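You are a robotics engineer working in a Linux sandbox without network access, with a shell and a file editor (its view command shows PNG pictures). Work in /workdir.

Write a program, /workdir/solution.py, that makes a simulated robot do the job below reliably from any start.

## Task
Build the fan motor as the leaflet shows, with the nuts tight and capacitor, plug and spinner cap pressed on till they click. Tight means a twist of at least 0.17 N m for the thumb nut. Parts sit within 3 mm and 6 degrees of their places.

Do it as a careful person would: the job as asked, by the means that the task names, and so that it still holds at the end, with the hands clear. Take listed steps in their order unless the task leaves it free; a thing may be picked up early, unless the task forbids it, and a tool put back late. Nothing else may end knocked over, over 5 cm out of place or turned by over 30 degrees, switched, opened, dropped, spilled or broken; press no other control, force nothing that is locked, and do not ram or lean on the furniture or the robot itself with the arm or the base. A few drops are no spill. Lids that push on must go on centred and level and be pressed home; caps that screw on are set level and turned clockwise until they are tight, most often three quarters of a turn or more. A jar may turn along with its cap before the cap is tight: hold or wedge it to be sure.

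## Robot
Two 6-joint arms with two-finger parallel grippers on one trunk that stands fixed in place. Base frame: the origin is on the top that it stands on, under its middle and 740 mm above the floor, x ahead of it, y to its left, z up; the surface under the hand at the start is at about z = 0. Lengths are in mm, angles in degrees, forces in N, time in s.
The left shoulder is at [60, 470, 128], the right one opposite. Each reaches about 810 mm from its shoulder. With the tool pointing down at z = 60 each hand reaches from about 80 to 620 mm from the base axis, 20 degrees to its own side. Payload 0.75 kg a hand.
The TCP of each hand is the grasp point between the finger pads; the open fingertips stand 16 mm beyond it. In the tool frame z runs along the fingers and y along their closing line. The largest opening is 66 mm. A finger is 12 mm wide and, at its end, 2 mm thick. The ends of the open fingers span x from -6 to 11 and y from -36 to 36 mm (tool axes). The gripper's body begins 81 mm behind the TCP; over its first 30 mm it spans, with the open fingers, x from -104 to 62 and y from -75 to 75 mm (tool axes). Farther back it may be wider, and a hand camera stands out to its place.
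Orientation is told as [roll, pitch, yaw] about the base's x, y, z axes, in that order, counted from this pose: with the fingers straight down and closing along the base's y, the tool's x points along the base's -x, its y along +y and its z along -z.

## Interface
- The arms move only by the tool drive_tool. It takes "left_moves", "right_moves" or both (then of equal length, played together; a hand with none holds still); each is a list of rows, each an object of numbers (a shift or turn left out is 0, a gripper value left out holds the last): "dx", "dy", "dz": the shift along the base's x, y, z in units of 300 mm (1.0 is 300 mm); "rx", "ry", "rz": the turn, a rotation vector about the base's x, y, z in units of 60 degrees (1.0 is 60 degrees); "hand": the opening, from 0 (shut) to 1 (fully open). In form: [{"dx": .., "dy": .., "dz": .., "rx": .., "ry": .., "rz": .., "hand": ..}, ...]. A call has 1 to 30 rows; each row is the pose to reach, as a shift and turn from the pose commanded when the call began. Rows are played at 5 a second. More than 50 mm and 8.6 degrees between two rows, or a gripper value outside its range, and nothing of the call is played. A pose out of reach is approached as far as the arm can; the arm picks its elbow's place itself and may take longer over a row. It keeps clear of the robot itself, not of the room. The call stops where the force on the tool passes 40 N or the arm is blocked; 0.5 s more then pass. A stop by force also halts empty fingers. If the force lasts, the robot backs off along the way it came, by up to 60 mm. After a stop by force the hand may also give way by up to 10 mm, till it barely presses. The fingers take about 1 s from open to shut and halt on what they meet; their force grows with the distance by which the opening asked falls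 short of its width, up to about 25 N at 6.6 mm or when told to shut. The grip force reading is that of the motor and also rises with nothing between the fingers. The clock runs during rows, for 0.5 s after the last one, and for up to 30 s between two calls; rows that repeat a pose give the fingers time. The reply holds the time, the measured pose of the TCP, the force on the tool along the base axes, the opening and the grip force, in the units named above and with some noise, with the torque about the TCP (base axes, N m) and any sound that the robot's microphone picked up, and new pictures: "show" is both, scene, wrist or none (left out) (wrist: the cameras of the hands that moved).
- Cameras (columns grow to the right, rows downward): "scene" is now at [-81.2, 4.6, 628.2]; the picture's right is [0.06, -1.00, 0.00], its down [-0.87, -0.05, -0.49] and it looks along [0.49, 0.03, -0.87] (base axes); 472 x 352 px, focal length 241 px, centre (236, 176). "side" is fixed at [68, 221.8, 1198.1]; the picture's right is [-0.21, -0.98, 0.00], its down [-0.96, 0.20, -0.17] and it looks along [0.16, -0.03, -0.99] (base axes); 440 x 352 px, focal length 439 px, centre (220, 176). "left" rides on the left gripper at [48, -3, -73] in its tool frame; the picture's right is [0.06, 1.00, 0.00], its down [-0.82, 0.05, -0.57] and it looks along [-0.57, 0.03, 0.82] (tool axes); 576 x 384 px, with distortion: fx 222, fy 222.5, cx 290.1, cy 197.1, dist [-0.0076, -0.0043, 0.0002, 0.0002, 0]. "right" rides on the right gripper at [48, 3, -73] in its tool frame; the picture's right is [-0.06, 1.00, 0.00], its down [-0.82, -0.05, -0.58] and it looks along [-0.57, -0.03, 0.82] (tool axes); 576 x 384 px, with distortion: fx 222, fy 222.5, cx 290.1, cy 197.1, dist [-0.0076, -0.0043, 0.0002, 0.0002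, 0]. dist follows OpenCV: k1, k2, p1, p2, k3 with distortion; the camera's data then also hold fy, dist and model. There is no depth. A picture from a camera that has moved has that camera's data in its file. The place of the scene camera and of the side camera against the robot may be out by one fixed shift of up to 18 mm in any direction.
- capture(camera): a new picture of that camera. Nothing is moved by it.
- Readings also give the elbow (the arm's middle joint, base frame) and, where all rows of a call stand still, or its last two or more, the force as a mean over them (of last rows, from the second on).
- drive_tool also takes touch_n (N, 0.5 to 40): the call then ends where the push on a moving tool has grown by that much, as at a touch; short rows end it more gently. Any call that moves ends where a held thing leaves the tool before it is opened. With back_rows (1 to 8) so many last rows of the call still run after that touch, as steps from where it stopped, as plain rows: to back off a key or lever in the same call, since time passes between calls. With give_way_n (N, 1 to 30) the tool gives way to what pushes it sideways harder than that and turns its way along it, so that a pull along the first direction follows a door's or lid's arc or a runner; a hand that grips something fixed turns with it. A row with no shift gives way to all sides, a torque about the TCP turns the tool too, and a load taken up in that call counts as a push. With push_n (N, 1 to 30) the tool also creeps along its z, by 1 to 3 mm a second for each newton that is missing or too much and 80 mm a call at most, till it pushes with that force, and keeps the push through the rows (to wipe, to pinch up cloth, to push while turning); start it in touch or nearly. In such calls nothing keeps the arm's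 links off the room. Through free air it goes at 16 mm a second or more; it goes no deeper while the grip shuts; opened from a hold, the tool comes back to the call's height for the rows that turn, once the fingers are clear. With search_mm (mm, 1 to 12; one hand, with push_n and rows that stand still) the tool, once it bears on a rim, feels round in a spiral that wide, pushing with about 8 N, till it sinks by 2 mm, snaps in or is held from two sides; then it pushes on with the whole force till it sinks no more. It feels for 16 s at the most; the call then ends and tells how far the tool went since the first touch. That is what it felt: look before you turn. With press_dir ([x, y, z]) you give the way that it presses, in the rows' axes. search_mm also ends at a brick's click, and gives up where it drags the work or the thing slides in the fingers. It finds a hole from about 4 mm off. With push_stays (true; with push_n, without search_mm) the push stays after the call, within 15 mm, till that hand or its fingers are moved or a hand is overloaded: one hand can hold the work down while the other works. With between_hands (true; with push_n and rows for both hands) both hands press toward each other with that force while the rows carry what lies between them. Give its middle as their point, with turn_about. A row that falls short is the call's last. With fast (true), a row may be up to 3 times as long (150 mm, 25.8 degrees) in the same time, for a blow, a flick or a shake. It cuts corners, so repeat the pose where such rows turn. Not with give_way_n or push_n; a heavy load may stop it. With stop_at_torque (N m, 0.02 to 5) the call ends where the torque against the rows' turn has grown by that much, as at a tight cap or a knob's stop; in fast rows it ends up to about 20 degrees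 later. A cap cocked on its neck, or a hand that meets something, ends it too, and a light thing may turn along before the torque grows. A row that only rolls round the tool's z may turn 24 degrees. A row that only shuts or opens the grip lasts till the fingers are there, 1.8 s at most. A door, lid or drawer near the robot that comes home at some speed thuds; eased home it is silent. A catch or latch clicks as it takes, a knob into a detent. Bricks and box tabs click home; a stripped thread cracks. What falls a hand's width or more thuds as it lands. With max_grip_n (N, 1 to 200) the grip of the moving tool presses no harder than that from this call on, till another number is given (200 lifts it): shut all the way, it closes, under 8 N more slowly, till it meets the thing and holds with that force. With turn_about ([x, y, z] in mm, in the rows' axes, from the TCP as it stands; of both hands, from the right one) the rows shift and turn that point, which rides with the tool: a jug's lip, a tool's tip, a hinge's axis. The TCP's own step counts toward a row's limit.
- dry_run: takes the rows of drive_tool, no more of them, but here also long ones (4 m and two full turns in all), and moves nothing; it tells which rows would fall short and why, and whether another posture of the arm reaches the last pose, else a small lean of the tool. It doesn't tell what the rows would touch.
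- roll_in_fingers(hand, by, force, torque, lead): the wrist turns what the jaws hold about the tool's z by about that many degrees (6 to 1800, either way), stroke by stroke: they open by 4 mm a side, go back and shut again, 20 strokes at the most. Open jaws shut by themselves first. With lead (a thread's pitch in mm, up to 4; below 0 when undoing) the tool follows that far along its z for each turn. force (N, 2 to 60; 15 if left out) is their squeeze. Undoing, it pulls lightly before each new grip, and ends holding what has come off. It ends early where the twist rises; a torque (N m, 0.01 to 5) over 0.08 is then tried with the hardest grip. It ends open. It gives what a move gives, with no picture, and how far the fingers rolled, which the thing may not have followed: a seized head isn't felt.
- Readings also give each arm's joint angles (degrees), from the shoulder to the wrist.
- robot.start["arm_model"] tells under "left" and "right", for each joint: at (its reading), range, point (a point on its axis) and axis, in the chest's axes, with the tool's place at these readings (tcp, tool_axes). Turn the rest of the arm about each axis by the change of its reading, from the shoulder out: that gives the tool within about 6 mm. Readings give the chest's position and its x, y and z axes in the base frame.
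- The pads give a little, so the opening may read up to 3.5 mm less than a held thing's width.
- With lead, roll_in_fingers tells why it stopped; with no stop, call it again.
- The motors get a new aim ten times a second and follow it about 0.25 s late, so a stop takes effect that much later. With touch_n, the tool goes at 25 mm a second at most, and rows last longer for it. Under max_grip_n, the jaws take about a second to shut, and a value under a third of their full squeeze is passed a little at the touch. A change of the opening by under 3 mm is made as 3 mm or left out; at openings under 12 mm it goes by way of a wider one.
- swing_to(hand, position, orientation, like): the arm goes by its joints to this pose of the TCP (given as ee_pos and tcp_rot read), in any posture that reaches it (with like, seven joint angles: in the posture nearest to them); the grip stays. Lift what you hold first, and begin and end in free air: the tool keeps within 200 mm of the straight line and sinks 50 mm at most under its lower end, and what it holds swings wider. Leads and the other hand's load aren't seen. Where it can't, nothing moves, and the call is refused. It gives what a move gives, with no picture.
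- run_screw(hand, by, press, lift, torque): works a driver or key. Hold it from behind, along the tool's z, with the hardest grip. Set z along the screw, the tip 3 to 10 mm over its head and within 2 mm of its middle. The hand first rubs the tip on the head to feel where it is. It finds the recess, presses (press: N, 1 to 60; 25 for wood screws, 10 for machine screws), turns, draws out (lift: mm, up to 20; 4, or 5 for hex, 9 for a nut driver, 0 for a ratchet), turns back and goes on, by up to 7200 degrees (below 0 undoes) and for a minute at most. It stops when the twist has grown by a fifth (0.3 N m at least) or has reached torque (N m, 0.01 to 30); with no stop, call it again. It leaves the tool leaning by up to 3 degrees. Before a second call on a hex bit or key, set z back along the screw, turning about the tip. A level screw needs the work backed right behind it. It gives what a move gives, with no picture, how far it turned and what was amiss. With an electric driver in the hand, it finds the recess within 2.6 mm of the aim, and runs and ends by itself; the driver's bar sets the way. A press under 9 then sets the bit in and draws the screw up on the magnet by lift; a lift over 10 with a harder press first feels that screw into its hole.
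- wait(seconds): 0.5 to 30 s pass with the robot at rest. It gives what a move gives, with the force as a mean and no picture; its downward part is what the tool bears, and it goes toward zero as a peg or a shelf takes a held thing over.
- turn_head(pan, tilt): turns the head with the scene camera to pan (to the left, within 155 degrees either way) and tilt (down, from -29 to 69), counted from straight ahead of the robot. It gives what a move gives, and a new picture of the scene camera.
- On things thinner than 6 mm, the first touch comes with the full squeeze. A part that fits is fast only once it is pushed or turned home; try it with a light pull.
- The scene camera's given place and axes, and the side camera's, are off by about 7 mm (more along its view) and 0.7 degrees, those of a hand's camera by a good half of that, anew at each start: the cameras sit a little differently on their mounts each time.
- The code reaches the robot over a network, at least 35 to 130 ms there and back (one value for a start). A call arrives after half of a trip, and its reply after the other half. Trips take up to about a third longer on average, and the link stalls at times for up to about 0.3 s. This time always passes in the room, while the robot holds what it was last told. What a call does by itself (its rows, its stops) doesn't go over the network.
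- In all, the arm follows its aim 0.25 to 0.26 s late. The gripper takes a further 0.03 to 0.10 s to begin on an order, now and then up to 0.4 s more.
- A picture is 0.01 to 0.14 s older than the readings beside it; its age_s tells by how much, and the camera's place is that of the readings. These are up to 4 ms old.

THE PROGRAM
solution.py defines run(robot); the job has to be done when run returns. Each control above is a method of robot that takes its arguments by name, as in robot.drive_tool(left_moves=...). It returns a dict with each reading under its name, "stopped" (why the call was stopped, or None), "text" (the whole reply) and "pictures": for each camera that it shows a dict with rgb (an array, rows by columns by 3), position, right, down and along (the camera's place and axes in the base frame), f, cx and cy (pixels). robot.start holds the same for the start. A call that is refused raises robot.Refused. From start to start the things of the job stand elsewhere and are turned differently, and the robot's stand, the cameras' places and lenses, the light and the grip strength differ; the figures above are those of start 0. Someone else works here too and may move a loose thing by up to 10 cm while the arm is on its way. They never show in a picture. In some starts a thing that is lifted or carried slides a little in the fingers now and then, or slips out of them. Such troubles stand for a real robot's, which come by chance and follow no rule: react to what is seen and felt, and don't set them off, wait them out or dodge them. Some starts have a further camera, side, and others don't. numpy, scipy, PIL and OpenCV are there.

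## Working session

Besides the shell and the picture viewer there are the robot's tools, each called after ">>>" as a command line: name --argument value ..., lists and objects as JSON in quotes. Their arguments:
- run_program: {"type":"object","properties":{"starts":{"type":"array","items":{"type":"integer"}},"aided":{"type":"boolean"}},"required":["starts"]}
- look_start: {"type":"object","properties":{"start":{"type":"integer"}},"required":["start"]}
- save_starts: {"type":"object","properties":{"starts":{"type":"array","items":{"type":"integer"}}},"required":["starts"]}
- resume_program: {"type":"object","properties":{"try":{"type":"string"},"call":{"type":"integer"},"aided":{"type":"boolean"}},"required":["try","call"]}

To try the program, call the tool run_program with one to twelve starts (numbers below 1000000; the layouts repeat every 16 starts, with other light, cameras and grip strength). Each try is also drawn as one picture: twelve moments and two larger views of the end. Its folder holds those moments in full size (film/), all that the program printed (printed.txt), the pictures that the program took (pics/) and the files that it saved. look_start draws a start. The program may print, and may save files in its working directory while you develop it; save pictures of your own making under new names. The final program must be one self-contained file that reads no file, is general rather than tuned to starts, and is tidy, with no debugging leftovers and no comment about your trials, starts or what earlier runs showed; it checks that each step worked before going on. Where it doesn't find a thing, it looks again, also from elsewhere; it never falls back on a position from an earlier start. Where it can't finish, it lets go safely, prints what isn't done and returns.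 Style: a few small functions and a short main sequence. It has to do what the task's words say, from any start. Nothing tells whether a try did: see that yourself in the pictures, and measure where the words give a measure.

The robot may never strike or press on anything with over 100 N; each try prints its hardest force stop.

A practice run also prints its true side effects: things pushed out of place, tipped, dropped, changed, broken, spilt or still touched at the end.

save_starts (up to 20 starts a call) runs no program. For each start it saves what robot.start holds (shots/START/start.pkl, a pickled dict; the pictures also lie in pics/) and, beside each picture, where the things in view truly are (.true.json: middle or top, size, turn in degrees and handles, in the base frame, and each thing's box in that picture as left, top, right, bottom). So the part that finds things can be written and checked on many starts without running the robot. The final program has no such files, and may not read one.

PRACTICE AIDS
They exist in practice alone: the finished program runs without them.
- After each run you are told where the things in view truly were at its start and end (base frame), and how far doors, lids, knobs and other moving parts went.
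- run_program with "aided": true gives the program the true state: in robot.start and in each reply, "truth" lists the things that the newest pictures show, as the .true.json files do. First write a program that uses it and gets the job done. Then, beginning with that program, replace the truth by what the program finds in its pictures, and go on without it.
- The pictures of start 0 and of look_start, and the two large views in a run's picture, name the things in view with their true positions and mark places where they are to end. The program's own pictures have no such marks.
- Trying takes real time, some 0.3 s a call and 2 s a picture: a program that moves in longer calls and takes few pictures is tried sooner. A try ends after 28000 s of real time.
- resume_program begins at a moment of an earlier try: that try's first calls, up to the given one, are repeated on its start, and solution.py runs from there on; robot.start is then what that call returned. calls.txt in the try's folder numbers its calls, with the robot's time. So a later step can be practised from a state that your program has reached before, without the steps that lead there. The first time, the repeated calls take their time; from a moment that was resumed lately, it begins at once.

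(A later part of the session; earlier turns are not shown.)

```bash
cd /workdir; cat src/a_geom.py src/b_solid.py
```

```text
"""Builds the fan motor of the leaflet.

Parts are found by fitting solid models to the pictures of the hand cameras. The motor's base, which is
fixed, is the reference that corrects what the arms read. Poses are 4 x 4 matrices, lengths in mm.
"""
import collections
import itertools

import cv2
import numpy as np
from scipy.spatial import ConvexHull
from scipy.spatial.transform import Rotation

# ---------------------------------------------------------------- poses

X, Y, Z = np.eye(3)


def turn(axis, degrees):
    """The pose that turns about an axis through the origin."""
    return pose(cv2.Rodrigues(np.radians(degrees) * np.asarray(axis, float))[0])


def shift(x=0.0, y=0.0, z=0.0):
    return pose(position=(x, y, z))


def pose(rotation=np.eye(3), position=(0, 0, 0)):
    """One pose, or a stack of them."""
    result = np.zeros(np.broadcast_shapes(np.shape(rotation)[:-2], np.shape(position)[:-1]) + (4, 4))
    result[..., :3, :3], result[..., :3, 3], result[..., 3, 3] = rotation, position, 1
    return result


def inverse(p):
    return pose(p[:3, :3].T, -p[:3, :3].T @ p[:3, 3])


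def apply(p, points):
    """Points moved by a pose, or by each pose of a stack."""
    moved = np.asarray(points) @ np.swapaxes(p[..., :3, :3], -1, -2)
    return moved + (p[..., None, :3, 3] if moved.ndim == p.ndim > 2 else p[..., :3, 3])


def unit(v):
    return v / (np.linalg.norm(v, axis=-1, keepdims=True) + 1e-12)


def nudged(p, step):
    """The pose shifted by step[:3] and turned about its own origin by step[3:] (radians), in the outer axes."""
    return pose(cv2.Rodrigues(np.array(step[3:], float))[0] @ p[:3, :3], p[:3, 3] + step[:3])


def difference(a, b):
    """The step that nudges pose b to pose a."""
    return np.r_[a[:3, 3] - b[:3, 3], Rotation.from_matrix(a[:3, :3] @ b[:3, :3].T).as_rotvec()]


def angle_between(a, b):
    return np.degrees(np.arccos(np.clip(unit(a) @ unit(b), -1, 1)))


def stiffness(mm, degrees):
    """The information matrix of a pose that is known to so many mm and degrees, per axis or for all."""
    return np.diag(np.r_[np.ones(3) * mm, np.radians(np.ones(3) * degrees)] ** -2.0)



def aimed(eye, target):
    """A pose at the eye with its z toward the target."""
    along = unit(target - eye)
    right = unit(np.cross(along, np.eye(3)[np.abs(along).argmin()]))
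    return pose(np.c_[right, np.cross(along, right), along], eye)


def spread_directions(count):
    z = (np.arange(count) + 0.5) * 2 / count - 1
    angle = np.arange(count) * np.pi * (3 - np.sqrt(5))
    return np.c_[np.c_[np.cos(angle), np.sin(angle)] * np.sqrt(1 - z * z)[:, None], z]


def onto(a, b):
    """The shortest turn that brings one direction onto another."""
    axis = np.cross(a, b)
    return turn(unit(axis) if np.linalg.norm(axis) > 1e-6 else aimed(0 * a, a)[:3, 0], angle_between(a, b))

# ---------------------------------------------------------------- solid models

# Lightness, blueness and purpleness against the table's colour (see View.colours), then how widely each varies.
COLOURS = {
    'table': (-0.05, -0.01, 0.0, 0.35, 0.045, 0.022),
    'wood': (0.16, 0.03, 0.01, 0.25, 0.04, 0.022),
    'grey': (0.18, 0.24, 0.0, 0.33, 0.05, 0.022),
    'steel': (-0.06, 0.2, 0.01, 0.4, 0.1, 0.022),
    'plate': (-0.27, 0.4, 0.0, 0.33, 0.06, 0.025),
    'white': (0.43, 0.22, 0.0, 0.29, 0.07, 0.022),
    'black': (-0.7, 0.22, 0.02, 0.46, 0.08, 0.027),
    'iron': (-0.55, 0.1, 0.02, 0.4, 0.1, 0.027),
    'brass': (-0.3, -0.49, -0.2, 0.55, 0.23, 0.08),
    'yellow': (-0.05, -0.56, -0.33, 0.45, 0.19, 0.1),
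    'red': (-0.25, -0.27, 0.59, 0.46, 0.12, 0.14),
    'copper': (-0.6, -0.69, 0.32, 0.4, 0.21, 0.12),
    'blue': (-0.1, 0.77, -0.2, 0.3, 0.1, 0.12),
}
PAINT = {name: number for number, name in enumerate(COLOURS)}
DIRECTIONS = spread_directions(140)
SKETCH = 64
RANDOM = np.random.default_rng(0)


def loft(loops, paint):
    """A skin over closed loops of equal length (anticlockwise, from below outward and up), with a paint per band."""
    loops = np.array(loops, float)
    return [(loops, [paint] * (len(loops) - 1) if isinstance(paint, str) else paint)]


def ring(radius, z, n=24):
    a = 2 * np.pi * (np.arange(n) + 0.5) / n
    return np.c_[np.c_[np.cos(a), np.sin(a)] * radius / np.cos(np.pi / n), np.full(n, z)]


def lathe(profile, paint, n=24):
    return loft([ring(r, z, n) for r, z in profile], paint)


def tube(inner, outer, z0, z1, paint, n=24):
    return lathe([(inner, z0), (outer, z0), (outer, z1), (inner, z1)] + ([(inner, z0)] if inner else []), paint, n)


def wall(inner, outer, z0, z1, paint):
    """An upright wall between two outlines."""
    return loft([np.c_[o, np.full(len(o), z)] for o, z in
                 ((inner, z0), (outer, z0), (outer, z1), (inner, z1), (inner, z0))], paint)


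def prism(outline, z0, z1, paint):
    middle = np.tile(np.mean(outline, axis=0), (len(outline), 1))
    return wall(middle, outline, z0, z1, paint)


def strip(outer, inner, z0, z1, paint):
    """An upright wall between two open lines that run anticlockwise."""
    loops = np.array([((*i, z0), (*i, z1), (*o, z1), (*o, z0)) for o, i in zip(outer, inner)], float)
    return loft([0 * loops[0] + loops[0].mean(axis=0), *loops, 0 * loops[-1] + loops[-1].mean(axis=0)], paint)


def rectangle(x0, x1, y0, y1):
    return np.array([(x0, y0), (x1, y0), (x1, y1), (x0, y1)], float)


def box(x0, x1, y0, y1, z0, z1, paint):
    return prism(rectangle(x0, x1, y0, y1), z0, z1, paint)


def placed(skins, *poses):
    return [(apply(p, loops), paints) for p in poses for loops, paints in skins]


def cast(points, triangles, camera):
    """For the ray from a camera to each point: the point's distance over that of the first triangle met (0 if
    there is none), and which triangle that is."""
    ratio, which = np.zeros(len(points)), np.zeros(len(points), int)
    rays, corners = apply(inverse(camera), points), apply(inverse(camera), triangles)
    if not len(corners) or not len(points):
        return ratio, which
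    spots, flat = rays[:, :2] / rays[:, 2:].clip(1), corners[..., :2] / corners[..., 2:].clip(1)
    low, high = flat.min(axis=1), flat.max(axis=1)
    a, b, c = corners.transpose(1, 0, 2)
    weights = np.stack([np.cross(b, c), np.cross(c, a), np.cross(a, b)])
    weights /= np.sum(weights[0] * a, axis=1)[:, None]
    count = int(np.sqrt(len(points) / 70)) + 1
    for column in np.array_split(np.argsort(spots[:, 0]), count):
        for tile in np.array_split(column[np.argsort(spots[column, 1])], count):
            near = np.flatnonzero(np.all((high >= spots[tile].min(axis=0)) & (low <= spots[tile].max(axis=0)), axis=1))
            if len(near):
                share = weights[:, near] @ rays[tile].T
                met = share.sum(axis=0) * (share.min(axis=0) > -1e-6)
                ratio[tile], which[tile] = met.max(axis=0), near[met.argmax(axis=0)]
    return ratio, which


def hidden(points, triangles, camera):
    return (cast(points, triangles, camera)[0] - 1) * np.linalg.norm(points - camera[:3, 3], axis=1) > 0.6


class Solid:
    """The painted triangles of a thing, and points along its edges, about so many mm apart."""

    def __init__(self, skins, spacing=1.5):
        triangles, edges, paints = [], [], []
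        for loops, names in skins:
            a, d = loops[:-1], loops[1:]
            b, c = np.roll(a, -1, axis=1), np.roll(d, -1, axis=1)
            paint = np.repeat([[PAINT[name]] for name in names], loops.shape[1], axis=1)
            triangles += [np.stack(t, axis=2).reshape(-1, 3, 3) for t in ((a, b, c), (a, c, d))]
            paints += [paint.ravel()] * 2
            face = np.dstack([unit(np.cross(c - a, d - b)), paint])
            edges.append(np.dstack([d, a, face, np.roll(face, 1, axis=1)]).reshape(-1, 14))
            first = 0 if np.allclose(loops[0], loops[-1]) else 1
            edges.append(np.dstack([a, b, face, np.roll(face, 1, axis=0)])[first:].reshape(-1, 14))
        triangles = np.concatenate(triangles)
        areas = np.cross(triangles[:, 1] - triangles[:, 0], triangles[:, 2] - triangles[:, 0]) / 2
        real = np.linalg.norm(areas, axis=1) > 1e-3
        self.triangles, self.areas, self.paints = triangles[real], areas[real], np.concatenate(paints)[real]
        self.corners = np.unique(self.triangles.reshape(-1, 3).round(3), axis=0)
        self.middle = (self.corners.min(axis=0) + self.corners.max(axis=0)) / 2
        self.radius = np.linalg.norm(self.corners - self.middle, axis=1).max()
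        self.sample_edges(np.concatenate(edges), spacing)
        self.sketches = {}

    def sample_edges(self, edges, spacing):
        """Each edge is given as its two ends, then the normal and paint of the face to its left and to its right."""
        length = np.linalg.norm(edges[:, 3:6] - edges[:, :3], axis=1)
        bend = np.sum(edges[:, 6:9] * edges[:, 10:13], axis=1)
        repainted = edges[:, 9] != edges[:, 13]
        faced = np.minimum(np.abs(edges[:, 6:9]).sum(1), np.abs(edges[:, 10:13]).sum(1)) > 0.5
        counts = np.rint(length / spacing).clip(1).astype(int) * ((length > 0.2) & faced & ((bend < 0.9995) | repainted))
        which = np.repeat(np.arange(len(edges)), counts)
        along = np.concatenate([(np.arange(n) + 0.5) / n for n in counts if n])[:, None]
        edges = edges[which]
        self.points = edges[:, :3] * (1 - along) + edges[:, 3:6] * along
        self.tangents = (edges[:, 3:6] - edges[:, :3]) / counts[which, None]
        self.sides = np.stack([edges[:, 6:9], edges[:, 10:13]], axis=1)
        self.side_paints = edges[:, [9, 13]].astype(int)
        self.sharp = ((bend < 0.8) | repainted)[which]

    def front(self, at, eye):
        """Which triangles face the eye when the solid lies at this pose."""
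        return np.sum(self.areas * (apply(inverse(at), eye) - self.triangles[:, 0]), axis=1) > 1e-3

    def facing(self, at, eye):
        return apply(at, self.triangles[self.front(at, eye)])

    def outline(self, at, camera, others=()):
        """The edge points that make lines in a camera's picture, and the paints to their left and right (-1 for
        whatever lies behind). Others are pairs of solid and pose that may hide it."""
        eye = camera[:3, 3]
        front = np.einsum('nij,nj->ni', self.sides, apply(inverse(at), eye) - self.points) > 0
        index = np.flatnonzero((front[:, 0] != front[:, 1]) | (self.sharp & front[:, 0]))
        cover = np.concatenate([solid.facing(where, eye) for solid, where in [(self, at), *others]])
        index = index[~hidden(apply(at, self.points[index]), cover, camera)]
        return index, np.where(front, self.side_paints, -1)[index]

    def scatter(self, weights, count):
        """Points on the triangles, as many on each as its weight asks, and the triangle of each."""
        which = evenly(weights, count)
        return np.einsum('ni,nij->nj', RANDOM.dirichlet([1, 1, 1], count), self.triangles[which]), which

    def sketch(self, direction):
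        """What shows from one of the DIRECTIONS: points on edges, their tangents, points on faces, the paints of
        these, then the length of the edges and the area of the faces."""
        if direction not in self.sketches:
            toward = DIRECTIONS[direction]
            camera = aimed(self.middle + toward * (150 + self.radius), self.middle)
            index, paints = self.outline(np.eye(4), camera)
            lengths = np.linalg.norm(np.cross(self.tangents[index], toward), axis=1)
            lengths *= np.where(paints[:, 0] == paints[:, 1], 0.5, 1)
            index = index[evenly(lengths, SKETCH)]
            areas = (self.areas @ toward).clip(0)
            spots, which = self.scatter(areas, 3 * SKETCH)
            seen = ~hidden(spots, self.facing(np.eye(4), camera[:3, 3]), camera)
            kept = evenly(seen, SKETCH)
            self.sketches[direction] = (np.float32([self.points[index], self.tangents[index], spots[kept]]),
                                        self.paints[which[kept]], (lengths.sum(), areas.sum() * seen.mean()))
        return self.sketches[direction]


def evenly(weights, count):
    """So many indices, each about as often as its weight asks."""
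    total = np.cumsum(weights)
    return np.searchsorted(total, (np.arange(count) + 0.5) / count * total[-1])
```

```bash
cd /workdir; cat src/c_models.py src/d_arm.py
```

```text
# ---------------------------------------------------------------- the things, upright and with their foot at the origin

QUARTERS = [turn(Z, angle) for angle in (0, 90, 180, 270)]
STUD = 41.72


def polygon(apothem, sides, count, phase=0.0):
    """A regular polygon as so many points, evenly spread in angle."""
    a = 2 * np.pi * np.arange(count) / count
    off_middle = (a - np.radians(phase) + np.pi / sides) % (2 * np.pi / sides) - np.pi / sides
    return np.c_[np.cos(a), np.sin(a)] * (apothem / np.cos(off_middle))[:, None]


def frame(x, y, rim, z0, z1, paint):
    """A rectangular wall around a hollow of these half widths."""
    return wall(rectangle(-x, x, -y, y), rectangle(-x - rim, x + rim, -y - rim, y + rim), z0, z1, paint)


def base_model():
    outer, inner = polygon(50.9, 12, 48, 15), polygon(39.9, 8, 48)
    loops = ((0 * outer, 17.6), (outer, 17.6), (outer, 40.1), (inner, 40.1), (inner, 24.1), (0 * inner, 24.1))
    stud = tube(0, 8.5, 10, 40.3, 'grey', 16) + tube(0, 2.9, 40.3, 108, 'steel', 12)
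    bolt = prism(polygon(4.2, 6, 6, 30), 10, 13, 'steel')
    return (box(-75, 75, -80, 80, 0, 10, 'plate') + loft([np.c_[o, np.full(48, z)] for o, z in loops], 'grey')
            + tube(16, 18, 24.1, 26.1, 'grey') + placed(placed(stud, shift(STUD, STUD)), *QUARTERS)
            + placed(frame(12.3, 6.3, 2.8, 24.1, 33.1, 'white'), shift(y=85)) + box(-18, 18, 50, 98, 19, 24.1, 'grey')
            + placed(frame(19.5, 8.6, 2.1, 24.1, 32.6, 'black'), shift(y=-85)) + box(-21.8, 21.8, -98, -50, 19, 24.1, 'grey')
            + placed(bolt, *[shift(x, y) for x in (-66.2, 66.2) for y in (-71.1, 71.1)]))


def board_model():
    pockets = placed(frame(15, 7.5, 3.7, 12, 19.6, 'wood'), *[shift(91, 106.3 - 55.5 * n) for n in range(4)])
    return (box(-117, 117, -135.2, 135.2, 0, 12, 'wood') + placed(tube(5.6, 15.8, 12, 21.5, 'wood'), shift(21.3, -105.6))
            + pockets + placed(frame(20, 8.7, 3.7, 12, 19.6, 'wood'), shift(90, -112.8)))


def yoke_model():
    eighth = [(47, 0), (47, 7.4), (40, 4.4), (40, 10.5), (40, 16.57), (36.1, 20.47), (32.19, 24.38)]
    quarter = np.array(eighth + [(28.28, 28.28)] + [(y, x) for x, y in eighth[:0:-1]])
    inner = np.concatenate([quarter @ q[:2, :2].T for q in QUARTERS])
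    lug = placed(tube(3.35, 8.2, 0, 26, 'iron', 20), shift(STUD, STUD))
    return wall(inner, polygon(52, 1000, len(inner)), 0, 26, 'iron') + placed(lug, *QUARTERS)


def pole_model(paint):
    """The dovetail points along x."""
    a = np.radians(np.linspace(-33.2, 33.2, 7))
    back, face = (np.c_[np.cos(a) * r - 32.6, np.sin(a) * r] for r in (25.9, 22.5))
    outer, inner = ([(x, 0), (x, top), (-x, top), (-x, 0)] for x, top in ((6.6, 51), (5.4, 49.8)))
    return (placed(strip(outer, inner, -13.8, 13.8, paint), turn(X, 90)) + box(-5.4, 5.4, -12, 12, 2.2, 47.8, 'copper')
            + prism(np.array([(6.6, -4.1), (13.9, -6.7), (13.9, 6.7), (6.6, 4.1)]), 11.4, 37.5, 'iron')
            + strip(back, face, 11.4, 37.5, 'iron'))


def rotor_model():
    profile = [(0, 0), (4.9, 0), (4.9, 13.7), (21, 13.7), (21, 16), (21, 42.5), (21, 45.3), (4.9, 45.3), (4.9, 92.6),
               (4, 92.6), (4, 142), (0, 142)]
    return lathe(profile, ['steel'] * 4 + ['iron'] + ['steel'] * 6)


def bearing_model():
    profile = [(5.1, 0), (8.1, 0), (12.55, 0), (15, 0), (15, 9), (12.55, 9), (8.1, 9), (5.5, 9), (5.1, 0)]
    return lathe(profile, ['steel', 'black', 'steel', 'steel'] * 2, 32)


def shield_model():
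    hub = lathe([(7.8, 30.9), (15.4, 30.9), (15.4, 22.3), (19.9, 22.3), (19.9, 39), (7.8, 39), (7.8, 30.9)], 'grey', 32)
    arm = box(19.4, 51.7, -4.7, 4.7, 25.6, 30.7, 'grey') + placed(tube(3.35, 7.8, 0, 31.1, 'grey', 20), shift(59))
    return hub + tube(47.9, 52.2, 25.3, 30.6, 'grey', 48) + placed(placed(arm, turn(Z, 45)), *QUARTERS)


def nut_model():
    return lathe([(3.2, 0), (6, 0), (6, 4.5), (11.5, 4.5), (11.5, 14.6), (3.2, 14.6), (3.2, 0)], 'brass')


def plug_model():
    wire = [apply(shift(7.4 * np.cos(a), 0, 28 + 6.9 * np.sin(a)) @ turn(Y, -np.degrees(a)) @ turn(X, 90), ring(1, 0, 8))
            for a in np.linspace(0, np.pi, 7)]
    return box(-12, 12, -5.8, 5.8, 0, 28, 'white') + loft(wire, 'blue')


def capacitor_model():
    label = box(-15.5, 15.5, 7.8, 7.9, 20.5, 26.5, 'steel')
    return box(-19, 19, -7.8, 7.8, 0, 30, 'black') + placed(label, QUARTERS[0], QUARTERS[2])


def impeller_model():
    half = np.array([(18.7, 10.4, 8), (41.3, 30, 9), (65.5, 43, 9), (79.7, 39, 6.5), (97.3, 15.3, 2.3)])
    edge = np.r_[half * [1, -1, -1], half[::-1]] + 13 * Z
    spine = edge * [0.99, 0, 0] + 13 * Z
    blade = loft([spine - Z, edge - Z, edge + Z, spine + Z], 'blue')
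    return tube(4.1, 20.3, 0, 25.5, 'blue', 32) + placed(blade, *[turn(Z, a) for a in (0, 120, 240)])


def cap_model():
    return lathe([(0, 12), (4, 12), (4, 0), (13, 0), (13, 12), (11.7, 18), (6.2, 23), (0, 23)], 'white')


def finger_corners(gap):
    """The corners of the convex pieces that make up both fingers, in the tool's axes."""
    sections = ((16, -1.6, 8.1, 0, 1.8), (-30, -18.2, 21, 4.6, 18.4), (-55, -27, 28, 7, 27),
                (-48, -20, 24, 6, 42), (-70, -28, 31, 7, 42))
    loops = [np.c_[rectangle(*section[1:]) + (0, gap / 2), np.full(4, section[0])] for section in sections]
    return [np.concatenate(piece) * [1, side, 1] for piece in (loops[:3], loops[3:]) for side in (1, -1)]


class Kind(Solid):
    """A kind of thing. It looks the same after so many turns about its axis, and some kinds upside down as well.
    It can rest with each of the given directions pointing down."""

    def __init__(self, name, skins, turns=1, flips=False, rests=(-Z,), spacing=1.5):
        super().__init__(skins, spacing)
        self.name, self.round = name, turns == ROUND
        over = shift(*self.middle * Z) @ turn(X, 180) @ shift(*-self.middle * Z)
        self.alike = np.array([turn(Z, 360 * n / turns) @ p for p in (np.eye(4), over)[:1 + flips] for n in range(turns)])
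        self.rests = [onto(np.asarray(down), -Z) for down in rests]
        self.hull = np.r_[self.corners[ConvexHull(self.corners).vertices], self.points[evenly(np.ones(len(self.points)), 40)]]


ROUND = 24
BASE = Kind('base', base_model(), spacing=3)
BOARD = Kind('board', board_model(), spacing=3)
BEARING = Kind('bearing', bearing_model(), ROUND, True, (-Z, X))
YOKE = Kind('stator yoke', yoke_model(), 4, True, spacing=2)
RED_POLE = Kind('red pole', pole_model('red'), rests=(-Z, Z, X, -X, Y, -Y))
YELLOW_POLE = Kind('yellow pole', pole_model('yellow'), rests=(-Z, Z, X, -X, Y, -Y))
ROTOR = Kind('rotor', rotor_model(), ROUND, rests=(-Z, X), spacing=2)
SPACER = Kind('spacer', tube(5.2, 9, 0, 14, 'brass'), ROUND, True, (-Z, X))
SHIELD = Kind('end shield', shield_model(), 4, rests=(-Z, Z), spacing=2)
NUT = Kind('thumb nut', nut_model(), ROUND, rests=(-Z, Z, X))
PLUG = Kind('plug', plug_model(), 2, rests=(-Z, X, Y))
CAPACITOR = Kind('capacitor', capacitor_model(), 2, rests=(-Z, Z, X, Y))
COLLAR = Kind('drive collar', tube(4.3, 11, 0, 10, 'black'), ROUND, True, (-Z, X))
IMPELLER = Kind('impeller', impeller_model(), 3, True, spacing=3)
CAP = Kind('spinner cap', cap_model(), ROUND, rests=(-Z, Z, X))


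# ---------------------------------------------------------------- arms

UPPER_ARM, FOREARM, WRIST_TO_TCP = np.array([59.55, 0, 300]), 300.0, 199.7
JOINT_RANGES = np.array([(-170, 170), (-100, 67), (16, 174), (-150, 150), (10, 123), (-172, 172)])
PLAY = np.array([0.25, 0.95, 0.45, 0.25, 0.27, 0.25])
FINGERS_DOWN = pose(np.diag([-1.0, 1, -1]))


def read_pose(reply, side):
    angles = Rotation.from_euler('xyz', reply[side + '_tcp_rot'], degrees=True)
    return pose(angles.as_matrix(), reply[side + '_ee_pos']) @ FINGERS_DOWN


def camera_pose(picture):
    u, _, v = np.linalg.svd(np.transpose([picture['right'], picture['down'], picture['along']]))
    return pose(u @ v, picture['position'])


class Arm:
    """One arm. Friction lets each joint trail its command by up to PLAY degrees, so the commands lead by as much."""

    def __init__(self, robot, side):
        self.robot, self.side, self.sign = robot, side, 1 if side == 'left' else -1
        self.shoulder = np.add(robot.start['arm_model'][side]['point'][1], robot.start['chest position']).round()
        self.offsets, self.slack, self.white = np.zeros(6), np.zeros(6), None
        self.note(robot.start)
        self.mount = inverse(self.tool) @ camera_pose(robot.start['pictures'][side])

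    def note(self, reply):
        self.reply = reply
        self.joints = self.solve(read_pose(reply, self.side))[0] + self.offsets
        self.gap = reply[self.side + '_finger_gap']
        self.force = np.array(reply.get(self.side + '_mean force', reply[self.side + '_ft_force']))

    @property
    def tool(self):
        return self.chain(self.joints)[0]

    def chain(self, joints):
        """The tool's pose at these joint angles, and a point and a direction of each joint's axis."""
        axes = (-self.sign * Z, Y, Y, -self.sign * X, Y, -self.sign * X)
        links = (0 * X, UPPER_ARM, FOREARM * X, 0 * X, 0 * X, WRIST_TO_TCP * X)
        frame, points, directions = shift(*self.shoulder), [], []
        for angle, axis, link in zip(joints - np.array([0, 0, 90, 0, 0, 0]), axes, links):
            points.append(frame[:3, 3])
            directions.append(frame[:3, :3] @ axis)
            frame = frame @ turn(axis, angle) @ shift(*link)
        return frame @ turn(Y, 90), np.array(points), np.array(directions)

    def solve(self, tools):
        """The joint angles for one tool pose or a stack of them, and whether each is within reach."""
        x, y, z = np.moveaxis(tools[..., :3, 3] - WRIST_TO_TCP * tools[..., :3, 2] - self.shoulder, -1, 0)
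        upper, kink = np.linalg.norm(UPPER_ARM), np.arctan2(UPPER_ARM[0], UPPER_ARM[2])
        bend = np.arccos(np.clip((x * x + y * y + z * z - upper ** 2 - FOREARM ** 2) / (2 * upper * FOREARM), -1, 1))
        lean = np.arctan2(np.hypot(x, y), z) - np.arctan2(FOREARM * np.sin(bend), upper + FOREARM * np.cos(bend))
        heading = np.arctan2(y, x)
        forearm = Rotation.from_euler('yz', np.stack([lean + bend - np.pi / 2, heading], -1).reshape(-1, 2))
        m = np.swapaxes(forearm.as_matrix(), 1, 2).reshape(tools[..., :3, :3].shape) @ tools[..., :3, :3]
        joints = np.degrees(np.stack([
            -self.sign * heading, lean - kink, bend + kink, -self.sign * np.arctan2(m[..., 1, 2], -m[..., 2, 2]),
            np.arccos(m[..., 0, 2].clip(-1, 1)), -self.sign * np.arctan2(m[..., 0, 1], -m[..., 0, 0])], -1))
        return joints, np.all((joints > JOINT_RANGES[:, 0]) & (joints < JOINT_RANGES[:, 1]), axis=-1)

    def way(self, goal, start=None):
        """Joint angles along the straight line to a tool pose; the wrist rolls the way that its range allows."""
        start = self.joints if start is None else start
        end, origin = self.solve(goal)[0], self.chain(start)[0][:3, 3]
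        count = int(max(np.linalg.norm(goal[:3, 3] - origin) / 30, np.abs(end - start).max() / 8)) + 1
        tools = np.array([pose(self.chain(start + (end - start) * s)[0][:3, :3], origin + (goal[:3, 3] - origin) * s)
                          for s in np.arange(1, count + 1) / count])
        joints = self.solve(tools)[0]
        joints[:, 5] = np.unwrap(np.r_[start[5], joints[:, 5]], period=360)[1:]
        return list(joints)

    def commands(self, path):
        """The joint commands that take the joints along a path."""
        result, last, lead = [self.joints + self.slack], self.joints, np.zeros(6)
        for joints in path:
            moving = np.abs(joints - last) > 0.04
            turned = np.where(moving, np.sign(joints - last) * PLAY, lead)
            if np.any(np.abs(turned - lead) > PLAY / 2) and np.abs(joints - last).max() > 1:
                result.append(last + turned)
            last, lead = np.where(moving, joints, last), turned
            result.append(joints + lead)
        return result

    def drive(self, path, speed=230, hold=0, opening=None, pressing=False, **options):
        """Takes the joints along a path at so many mm a second; returns the reply of the last call."""
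        commands = self.commands(path)
        steps = [commands[0]]
        for a, b in zip(commands, commands[1:]):
            gone = difference(self.chain(a)[0], self.chain(b)[0])
            count = int(max(np.linalg.norm(gone[:3]) / (speed / 5), np.degrees(np.linalg.norm(gone[3:])) / 8.3)) + 1
            steps += [a + (b - a) * k / count for k in range(1, count + 1)]
        steps += steps[-1:] * hold
        show = options.pop('show', 'none')
        for first in range(0, len(steps) - 1, 20):
            poses = [self.chain(q - self.offsets)[0] for q in steps[first:first + 21]]
            rows = [dict(zip(('dx', 'dy', 'dz', 'rx', 'ry', 'rz'),
                             (difference(p, poses[0]) / np.repeat([300, np.pi / 3], 3)).tolist())) for p in poses[1:]]
            if opening is not None:
                rows = [dict(row, hand=min(opening / 66, 1)) for row in rows]
            reply = self.robot.drive_tool(**{self.side + '_moves': rows}, **options,
                                          show=show if first + 21 >= len(steps) else 'none')
            self.note(reply)
            if reply['stopped']:
                break
        self.slack = steps[-1] - self.joints
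        if reply['stopped'] or not pressing:
            self.slack = self.slack.clip(-PLAY, PLAY)
        return reply

    def move(self, *goals, **options):
        """Straight lines through these tool poses."""
        path = []
        for goal in goals:
            path += self.way(goal, path[-1] if path else None)
        return self.drive(path, **options)
```

```bash
cd /workdir; cat src/e_view.py src/f_find.py
```

```text
# ---------------------------------------------------------------- pictures

PAINT_MEANS, PAINT_SPREADS = np.split(np.array(list(COLOURS.values()), np.float32), 2, axis=1)
TO_COLOUR = np.array([[1 / 3, -0.56, 0.83], [1 / 3, -0.27, -1.39], [1 / 3, 0.83, 0.56]], np.float32)


def likeness(colours, paints):
    """From 0 to 1, how well colours agree with paints."""
    off = (colours - PAINT_MEANS[paints]) / PAINT_SPREADS[paints]
    return (1 + np.einsum('...i,...i', off, off) / 9) ** -4


def paint_density(colours):
    """How likely each paint is to show these colours, with the paints along the first axis."""
    paints = np.arange(len(PAINT)).reshape((-1,) + (1,) * (colours.ndim - 1))
    return likeness(colours, paints) / PAINT_SPREADS.prod(axis=1)[paints]


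def lens(focal, x, y, fy=None):
    return np.array([(focal, 0, x), (0, fy or focal, y), (0, 0, 1.0)])


class View:
    """A hand camera's picture, with the camera's pose and the part of the picture that the hand leaves free."""

    def __init__(self, arm, picture):
        self.arm, self.read, self.gap = arm, arm.joints - arm.offsets, arm.gap
        self.lens = lens(picture['f'], picture['cx'], picture['cy'], picture.get('fy'))
        rgb = np.ascontiguousarray(picture['rgb'])
        self.image = cv2.GaussianBlur(cv2.undistort(rgb, self.lens, np.float64(picture.get('dist', [0] * 5))), (0, 0), 0.5)
        self.place()
        self.table = self.table_colour(arm.white)

    def place(self):
        self.tool = self.arm.chain(self.read + self.arm.offsets)[0]
        self.at = self.tool @ self.arm.mount
        self.free = np.ones(self.image.shape[:2], np.uint8)
        for finger in finger_corners(self.gap):
            pixels = np.rint(self.project(apply(self.tool, finger))).astype(np.int32)
            cv2.fillConvexPoly(self.free, cv2.convexHull(pixels), 0)
        self.free = cv2.erode(self.free, np.ones((7, 7), np.uint8), borderValue=0)

    def without(self, things):
        """The free part of the picture, less what shows things higher than the board."""
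        mask = self.free.copy()
        for solid, at in things:
            triangles = solid.facing(at, self.at[:3, 3])
            triangles = triangles[(triangles[..., 2].max(axis=1) > 12.5) | (solid not in (BASE, BOARD))]
            for corners in np.rint(self.project(triangles).clip(-3000, 3000)).astype(np.int32):
                cv2.fillConvexPoly(mask, corners, 0)
        return cv2.erode(mask, None)

    def table_colour(self, white):
        """The commonest colour at the table's level is the table's; a hue known before narrows the choice."""
        below = self.at[:3, 3] * [1, 1, 0] + np.mgrid[-200:200:5, -200:200:5, :1].reshape(3, -1).T
        below = below[self.shows(below) & (below[:, 0] > 50) & (below[:, 0] < 500)]
        colours = np.log(self.sample(self.project(np.r_[below, [self.at[:3, 3]]])[None])[0] + np.float32(10)) @ TO_COLOUR
        warm = (colours[:, 1] < -0.1) & (colours[:, 1] > -0.65)
        near = warm if white is None else np.linalg.norm(colours[:, 1:] - white[1:], axis=1) < 0.08
        return np.median(colours[near], axis=0).astype(np.float32) if near.sum() > 50 or white is None else white

    def colours(self, rgb):
        return np.log(rgb + np.float32(10)) @ TO_COLOUR - self.table

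    def project(self, points):
        pixels = apply(inverse(self.at), points) @ self.lens.T
        return pixels[..., :2] / np.maximum(pixels[..., 2:], 1e-3)

    def sample(self, pixels, image=None):
        """The picture, or a map of the same size, at pixels given as rows by columns by 2."""
        pixels = pixels.clip(-9, 9999).astype(np.float32)
        return cv2.remap(self.image if image is None else image, pixels, None, cv2.INTER_LINEAR)

    def shows(self, points):
        return self.sample(self.project(points)[None], self.free)[0] > 0 if len(points) else np.zeros(0, bool)

    def outline(self, solid, at, others=(), masked=True):
        index, paints = solid.outline(at, self.at, others)
        points = apply(at, solid.points[index])
        seen = self.shows(points) if masked else np.all(np.abs(self.project(points) / self.lens[:2, 2] - 1) < 0.93, axis=1)
        return index[seen], paints[seen]

    def lines(self, points, tangents):
        """Where pieces of edge lie in the picture, the direction to their left, and their length."""
        pixels = self.project(points)
        along = self.project(points + tangents) - pixels
        return pixels, unit(along)[:, ::-1] * [1, -1], np.linalg.norm(along, axis=1)

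    def match(self, pixels, normals, paints, spread):
        """How far to its left each piece of edge is found in the picture, and from 0 to 1 how surely."""
        taps = np.arange(-np.ceil(2.5 * spread) - 2, np.ceil(2.5 * spread) + 2.1, 0.5, dtype=np.float32)
        across = pixels[:, None] + taps[:, None] * normals[:, None]
        beside = 0.8 * normals[:, None, ::-1] * [1, -1]
        profile = (self.sample(across + beside).astype(np.float32) + self.sample(across - beside)) / 2
        slope = profile[:, 5:-1] - profile[:, 1:-5]
        slope = np.sqrt(np.einsum('...i,...i', slope, slope) / 12)
        before, here, after = slope[:, :-2], slope[:, 1:-1], slope[:, 2:]
        row, tap = np.nonzero((here > before) & (here >= after))
        before, here, after = before[row, tap], here[row, tap], after[row, tap]
        offset = taps[tap + 4] + 0.25 * (before - after) / (before - 2 * here + after)
        weight = here ** 2 / (here ** 2 + 16) * np.exp(-0.5 * (offset / spread) ** 2)
        for paint, side in ((paints[row, 0], tap + 7), (paints[row, 1], tap + 1)):
            weight *= np.where(paint < 0, 1, 0.4 + 0.6 * np.sqrt(likeness(self.colours(profile[row, side]), paint)))
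        best, order = np.zeros((2, len(pixels))), weight.argsort()
        best[:, row[order]] = offset[order], weight[order]
        return best

    def equations(self, solid, at, outline, spread):
        """The normal equations for the step that nudges a solid onto its edges, and the length of edge that was
        found and that was sought."""
        index, paints = outline
        if not len(index):
            return np.zeros((6, 6)), np.zeros(6), np.zeros(2)
        points = apply(at, solid.points[index])
        pixels, normals, length = self.lines(points, solid.tangents[index] @ at[:3, :3].T)
        offset, weight = self.match(pixels, normals, paints, spread)
        local = apply(inverse(self.at), points)
        pull = normals * self.lens[0, 0] / local[:, 2:]
        pull = np.c_[pull, -np.sum(pull * local[:, :2], axis=1) / local[:, 2]] @ self.at[:3, :3].T
        slopes = np.c_[pull, np.cross(points - at[:3, 3], pull)]
        weighted = slopes.T * weight * length.clip(0, 3) / (3 * spread ** 2)
        return weighted @ slopes, weighted @ offset, np.array([weight @ length, length.sum()])


Fit = collections.namedtuple('Fit', 'at information share length')


def fit(solid, views, expected, prior, others=(), spreads=(2.5, 2, 1.5, 1.2, 1, 0.8, 0.8), masked=True):
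    """Fits a solid to its edges. Gives its pose as the last view has it (the views' places disagree a little),
    what the pictures tell of that, the share of its edges that was found, and their length in pixels."""
    spring = stiffness(0.8, 0.3) * (1 if len(views) > 1 else 1e6)
    at, own = expected, [expected] * len(views)
    for number, spread in enumerate(spreads):
        if number % 4 == 0:
            outlines = [view.outline(solid, place, others, masked) for view, place in zip(views, own)]
        terms = [view.equations(solid, place, outline, spread) for view, place, outline in zip(views, own, outlines)]
        gives = [np.linalg.inv(matrix + spring) for matrix, _, _ in terms]
        pulls = [vector + matrix @ difference(place, at) for (matrix, vector, _), place in zip(terms, own)]
        information = sum(spring @ give @ matrix for give, (matrix, _, _) in zip(gives, terms))
        pull = sum(spring @ give @ pull for give, pull in zip(gives, pulls)) + prior @ difference(expected, at)
        step = np.linalg.solve(information + prior, pull)
        own = [nudged(at, give @ (pull + spring @ step)) for give, pull in zip(gives, pulls)]
        at = nudged(at, step)
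    found, sought = sum(lengths for _, _, lengths in terms)
    return Fit(own[-1], information, found / (sought + 1e-9), sought)


class Patch:
    """A view turned toward a spot and scaled to a thing's radius, as maps of how much each pixel speaks for an edge
    in each of 8 directions and for each paint. Known things in front of the spot leave it blank."""
    SIZE = 100

    def __init__(self, view, spot, radius, known=()):
        camera, size = aimed(view.at[:3, 3], spot), self.SIZE
        distance = np.linalg.norm(spot - camera[:3, 3])
        self.pixel = (radius + 5) / 34
        own = lens(distance / self.pixel, size / 2 - 0.5, size / 2 - 0.5)
        self.eye, self.projection = camera[:3, 3], own @ inverse(camera)[:3]
        warp = own @ camera[:3, :3].T @ view.at[:3, :3] @ np.linalg.inv(view.lens)
        rgb = cv2.warpPerspective(view.image, lens(2, 0.5, 0.5) @ warp, (2 * size, 2 * size))
        rgb = cv2.resize(np.float32(rgb), (size, size), interpolation=cv2.INTER_AREA)
        behind, covered = self.scenery(camera, own, distance, radius, known)
        self.free = cv2.erode(cv2.warpPerspective(view.free, warp, (size, size)) * ~covered, None, borderValue=0)
        density = paint_density(view.colours(rgb))
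        expected = np.take_along_axis(density, behind[None], 0)[0] + 0.15 * density[:2].sum(0) + 0.1 * density.mean(0)
        paints = np.log((density + 2) / (expected + 2)).clip(-2, 2) / 2
        self.maps = np.float32(np.r_[self.edges(rgb, distance / view.lens[0, 0]), paints] * self.free).ravel()

    def scenery(self, camera, own, distance, radius, known):
        """The paint that known things show at each pixel, and where they stand in front of the spot."""
        grid = np.stack([*np.mgrid[0.5:self.SIZE:2, 0.5:self.SIZE:2][::-1], np.ones((self.SIZE // 2,) * 2)], -1)
        points = apply(camera, grid.reshape(-1, 3) @ np.linalg.inv(own).T * distance)
        fronts = [solid.front(at, self.eye) for solid, at in known]
        triangles = [apply(at, solid.triangles[front]) for (solid, at), front in zip(known, fronts)]
        paints = np.concatenate([solid.paints[front] for (solid, _), front in zip(known, fronts)] + [[0]])
        ratio, which = cast(points, np.concatenate(triangles + [np.zeros((0, 3, 3))]), camera)
        maps = np.where(ratio > 0, paints[which], 0), ratio > distance / (distance - radius)
        return [m.reshape(grid.shape[:2]).repeat(2, 0).repeat(2, 1) for m in maps]

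    def edges(self, rgb, source_pixel):
        gx, gy = (cv2.Sobel(rgb, -1, dx, 1 - dx) * max(source_pixel / self.pixel, 1) / 8 for dx in (1, 0))
        xx, xy, yy = (np.einsum('ijk,ijk->ij', a, b) / 3 for a, b in ((gx, gx), (gx, gy), (gy, gy)))
        maps = []
        for angle in np.arange(8) * np.pi / 8:
            c, s = np.float32([np.cos(angle), np.sin(angle)])
            across = (xx * s * s - 2 * xy * c * s + yy * c * c) / (xx + yy + 1e-3)
            maps.append(cv2.GaussianBlur(cv2.dilate(across ** 4 * (xx + yy) / (xx + yy + 30), None), (0, 0), 1) - 0.45)
        return maps

    def score(self, solid, poses):
        """How much speaks for a solid at each of a stack of poses: by its edges, by its paints; and how much might."""
        toward = np.einsum('nij,ni->nj', poses[:, :3, :3], self.eye - apply(poses, solid.middle))
        directions, which = np.unique((toward @ DIRECTIONS.T).argmax(axis=1), return_inverse=True)
        points, paints, sizes = (np.array(column)[which] for column in zip(*map(solid.sketch, directions)))
        projection = np.float32(self.projection @ poses)
        local = projection[:, None, :, :3] @ np.swapaxes(points, 2, 3)
        spots = local[:, ::2] + projection[:, None, :, 3:]
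        spots = spots[:, :, :2] / spots[:, :, 2:]
        along = local[:, 1, :2] - spots[:, 0] * local[:, 1, 2:]
        bins = np.rint(np.arctan2(along[:, 1], along[:, 0]) * (8 / np.pi)).astype(np.int32) % 8
        spots = (spots + 0.5).clip(0, self.SIZE - 1).astype(np.int32)
        cells = spots[:, :, 1] * self.SIZE + spots[:, :, 0]
        sizes = sizes / [self.pixel, 8 * self.pixel ** 2]
        found = self.maps[np.stack([bins, 8 + paints], axis=1) * self.SIZE ** 2 + cells].mean(axis=2) * sizes
        return np.c_[found, np.sum(self.free.ravel()[cells].mean(axis=2) * sizes, axis=1)]


def climb(solid, patches, poses, rounds, settle):
    """Random search from a stack of poses. Each round keeps so many, tries so many shaken copies of each, and
    shakes by so many mm and degrees. Gives the poses that are left, the best first."""
    def rate(poses):
        return sum(patch.score(solid, poses)[:, :2].sum(axis=1) for patch in patches)
    scores = rate(poses)
    for keep, copies, mm, degrees in rounds:
        kept = poses[np.argsort(-scores)[:keep]]
        steps = RANDOM.normal(size=(len(kept), copies, 6)) * np.r_[np.ones(3) * mm, np.radians(np.ones(3) * degrees)]
        steps[:, 0] = 0
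        steps, parents = steps.reshape(-1, 6), kept.repeat(copies, axis=0)
        rotations = Rotation.from_rotvec(steps[:, 3:]).as_matrix() @ parents[:, :3, :3]
        tried = settle(pose(rotations, apply(parents, solid.middle) + steps[:, :3] - rotations @ solid.middle))
        scores = rate(tried).reshape(len(kept), copies)
        poses, scores = tried[np.arange(len(kept)) * copies + scores.argmax(axis=1)], scores.max(axis=1)
    return poses[np.argsort(-scores)]


# ---------------------------------------------------------------- finding things

class Relief:
    """How high things stand over each spot of the table."""
    CELL, CORNER, SHAPE = 1.5, np.array([-150, -630]), np.array([600, 980])

    def __init__(self, things, heights=None):
        self.heights = np.zeros(self.SHAPE, np.float32)
        triangles = [solid.facing(at, at[:3, 3] + 1e6 * Z) for solid, at in things]
        triangles = np.concatenate(triangles + [np.zeros((0, 3, 3))])
        corners = np.int32(((triangles[..., :2] - self.CORNER) / self.CELL - 0.5)[..., ::-1] * 16)
        tops = triangles[..., 2].max(axis=1)
        for index in tops.argsort():
            cv2.fillConvexPoly(self.heights, corners[index], tops[index], shift=4)
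        self.heights, self.grown = np.maximum(self.heights, 0 if heights is None else heights), {}

    def under(self, points, margin=0):
        """The greatest height within a margin of each point; the least one, for a margin below 0."""
        if margin not in self.grown:
            self.grown[margin] = (cv2.dilate if margin > 0 else cv2.erode)(self.heights, disc(abs(margin) / self.CELL))
        cells = ((points[..., :2] - self.CORNER) / self.CELL).astype(np.int32).clip(0, self.SHAPE - 1)
        return self.grown[margin][cells[..., 0], cells[..., 1]]

    def settle(self, kind, poses, free=0.0):
        """The poses, each raised or lowered till it lies within so many mm of resting."""
        points = apply(poses, kind.hull)
        low, high = (np.max(self.under(points, margin) - points[..., 2], axis=-1) for margin in (-3, 3 if free else -3))
        return pose(poses[..., :3, :3], poses[..., :3, 3] + np.clip(0, low - free, high + free)[..., None] * Z)


def disc(radius):
    return cv2.getStructuringElement(cv2.MORPH_ELLIPSE, (2 * int(round(radius)) + 1,) * 2)


class Hints:
    """What the views agree on about a rectangle of the table, apart from the known things: where each paint is,
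    and where anything at all stands."""
    STEP, LEVELS = 3, (2, 12, 34)

    def __init__(self, views, known, low, high):
        self.grid = np.stack(np.meshgrid(*map(np.arange, low, high, [self.STEP] * 2), 0, indexing='ij'), -1)[:, :, 0] * 1.0
        floor = self.grid + Relief(known).under(self.grid)[..., None].clip(0, 12) * Z
        usual = np.ones((len(PAINT),) + floor.shape[:2], np.float32)
        usual[:2], usual[PAINT['plate']] = 4, np.where(floor[..., 2] == 10, 8, 0.3)
        masks = [view.without(known) for view in views]
        self.maps = np.array([self.agreement(views, masks, floor + level * Z, usual) for level in self.LEVELS])
        self.occupied = np.uint8(np.sum(self.maps[0] * (usual <= 1), axis=0) > 0.3)
        self.bulky = cv2.morphologyEx(cv2.morphologyEx(self.occupied, cv2.MORPH_CLOSE, disc(1)), cv2.MORPH_OPEN, disc(9))
        self.bulky = cv2.dilate(self.bulky, disc(4)) & self.occupied

    def agreement(self, views, masks, points, usual):
        total, weights = np.zeros_like(usual), np.zeros_like(usual[0])
        for view, mask in zip(views, masks):
            pixels, rays = view.project(points), view.at[:3, 3] - points
            weight = view.sample(pixels, mask) * np.float32(rays[..., 2] * 250 / np.einsum('...i,...i', rays, rays)) ** 2
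            seen = weight > 0.1
            density = paint_density(view.colours(view.sample(pixels)[seen])) * usual[:, seen]
            total[:, seen] += weight[seen] * np.sqrt(density / (density.sum(axis=0) + 2))
            weights[seen] += weight[seen]
        return (total / (weights + 0.05)) ** 2

    def forget(self, kind, at):
        footprint = Relief([(kind, at)]).under(self.grid, 4.5) > 0
        self.maps[:, :, footprint], self.occupied[footprint], self.bulky[footprint] = 0, 0, 0

    def spots(self, paints, inner, outer):
        """Places with these paints in a ring around them and little beside it, the likeliest first."""
        radius = np.hypot(*np.mgrid[-outer - 12:outer + 13:self.STEP, -outer - 12:outer + 13:self.STEP])
        band, beside = (inner <= radius) & (radius <= outer), np.abs(radius - (inner + outer) / 2) < (outer - inner) / 2 + 12
        kernel = band / band.sum() - 0.6 * (beside & ~band) / (beside & ~band).sum()
        allowed = 1.0 - cv2.dilate(self.bulky, disc(1 + inner / self.STEP / 2)) * (outer < 60)
        while True:
            heat = self.maps[:, [PAINT[name] for name in paints]].sum(axis=1).max(axis=0)
            heat = cv2.filter2D(heat, -1, kernel, borderType=cv2.BORDER_REPLICATE) * allowed
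            if heat.max() < 0.03:
                return
            spot = self.grid[np.unravel_index(heat.argmax(), heat.shape)]
            allowed[np.linalg.norm(self.grid - spot, axis=2) < outer + 6] = 0
            yield spot, heat.max()


def best_views(views, spot, radius, count):
    """The views that show a spot largest and freest, from differing directions."""
    around = spot + radius * 0.7 * DIRECTIONS[::7]
    rays = np.array([view.at[:3, 3] - spot for view in views])
    merit = np.array([view.shows(around).mean() for view in views]) ** 2 / np.linalg.norm(rays, axis=1)
    chosen, least = [], max(merit.max() / 5, 1e-4)
    while len(chosen) < count and merit.max() > least:
        chosen.append(merit.argmax())
        merit *= (np.linalg.norm(unit(rays) - unit(rays[chosen[-1]]), axis=1) / 0.4).clip(0, 1)
    return [views[index] for index in chosen[::-1]]


SURE = 0.85
Find = collections.namedtuple('Find', 'kind at quality')


def recognise(kind, views, spot, ground, known):
    """The pose near a spot in which a kind of thing best explains the views: at rest, or else leaning."""
    centre = spot * [1, 1, 0] + (ground.under(spot, -3) + min(kind.radius * 0.6, kind.middle[2])) * Z
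    views = best_views(views, centre, kind.radius, 3)
    patches = [Patch(view, centre, kind.radius + 4, known) for view in views]
    finds, size = [Find(kind, pose(position=spot), 0)], kind.radius
    count = 5000 // min(len(kind.alike), 4)
    for leaning in (False, True)[:bool(views) * (1 + (size < 40))]:
        yaws = Rotation.from_rotvec(RANDOM.uniform(0, 2 * np.pi, (count, 1)) * Z).as_matrix()
        rotations = (Rotation.random(count, RANDOM).as_matrix() if leaning else
                     yaws @ np.array(kind.rests)[RANDOM.integers(len(kind.rests), size=count), :3, :3])
        middles = spot + RANDOM.normal(size=(count, 3)) * (size / 5 + 1) * [1, 1, 0]
        tilt = np.array([leaning, leaning, 1])
        rounds = [(keep, copies, size * mm, degrees * tilt) for keep, copies, mm, degrees in
                  ((60, 16, 0.1, 10), (24, 24, 0.06, 6), (8, 30, 0.035, 3.5), (3, 30, 0.02, 2))]
        poses = climb(kind, patches, ground.settle(kind, pose(rotations, middles - rotations @ kind.middle)), rounds,
                      lambda tried: ground.settle(kind, tried, 1.5))
        prior = stiffness((4, 4, 2), (8, 8, 8) if leaning else (1, 1, 8))
        fitted = fit(kind, views, poses[0], prior, known, (2, 1.5, 1.2, 1))
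        edges, paints, possible = sum(patch.score(kind, fitted.at[None])[0] for patch in patches)
        finds.append(Find(kind, fitted.at, fitted.share + (edges + paints) / (possible + 100) - 0.04 * leaning))
        DBG.append((kind.name, leaning, fitted.share, edges / (possible + 100), paints / (possible + 100), possible))
        if not 0.2 < finds[-1].quality < SURE:
            break
    return max(finds, key=lambda find: find.quality)
DBG=[]
```

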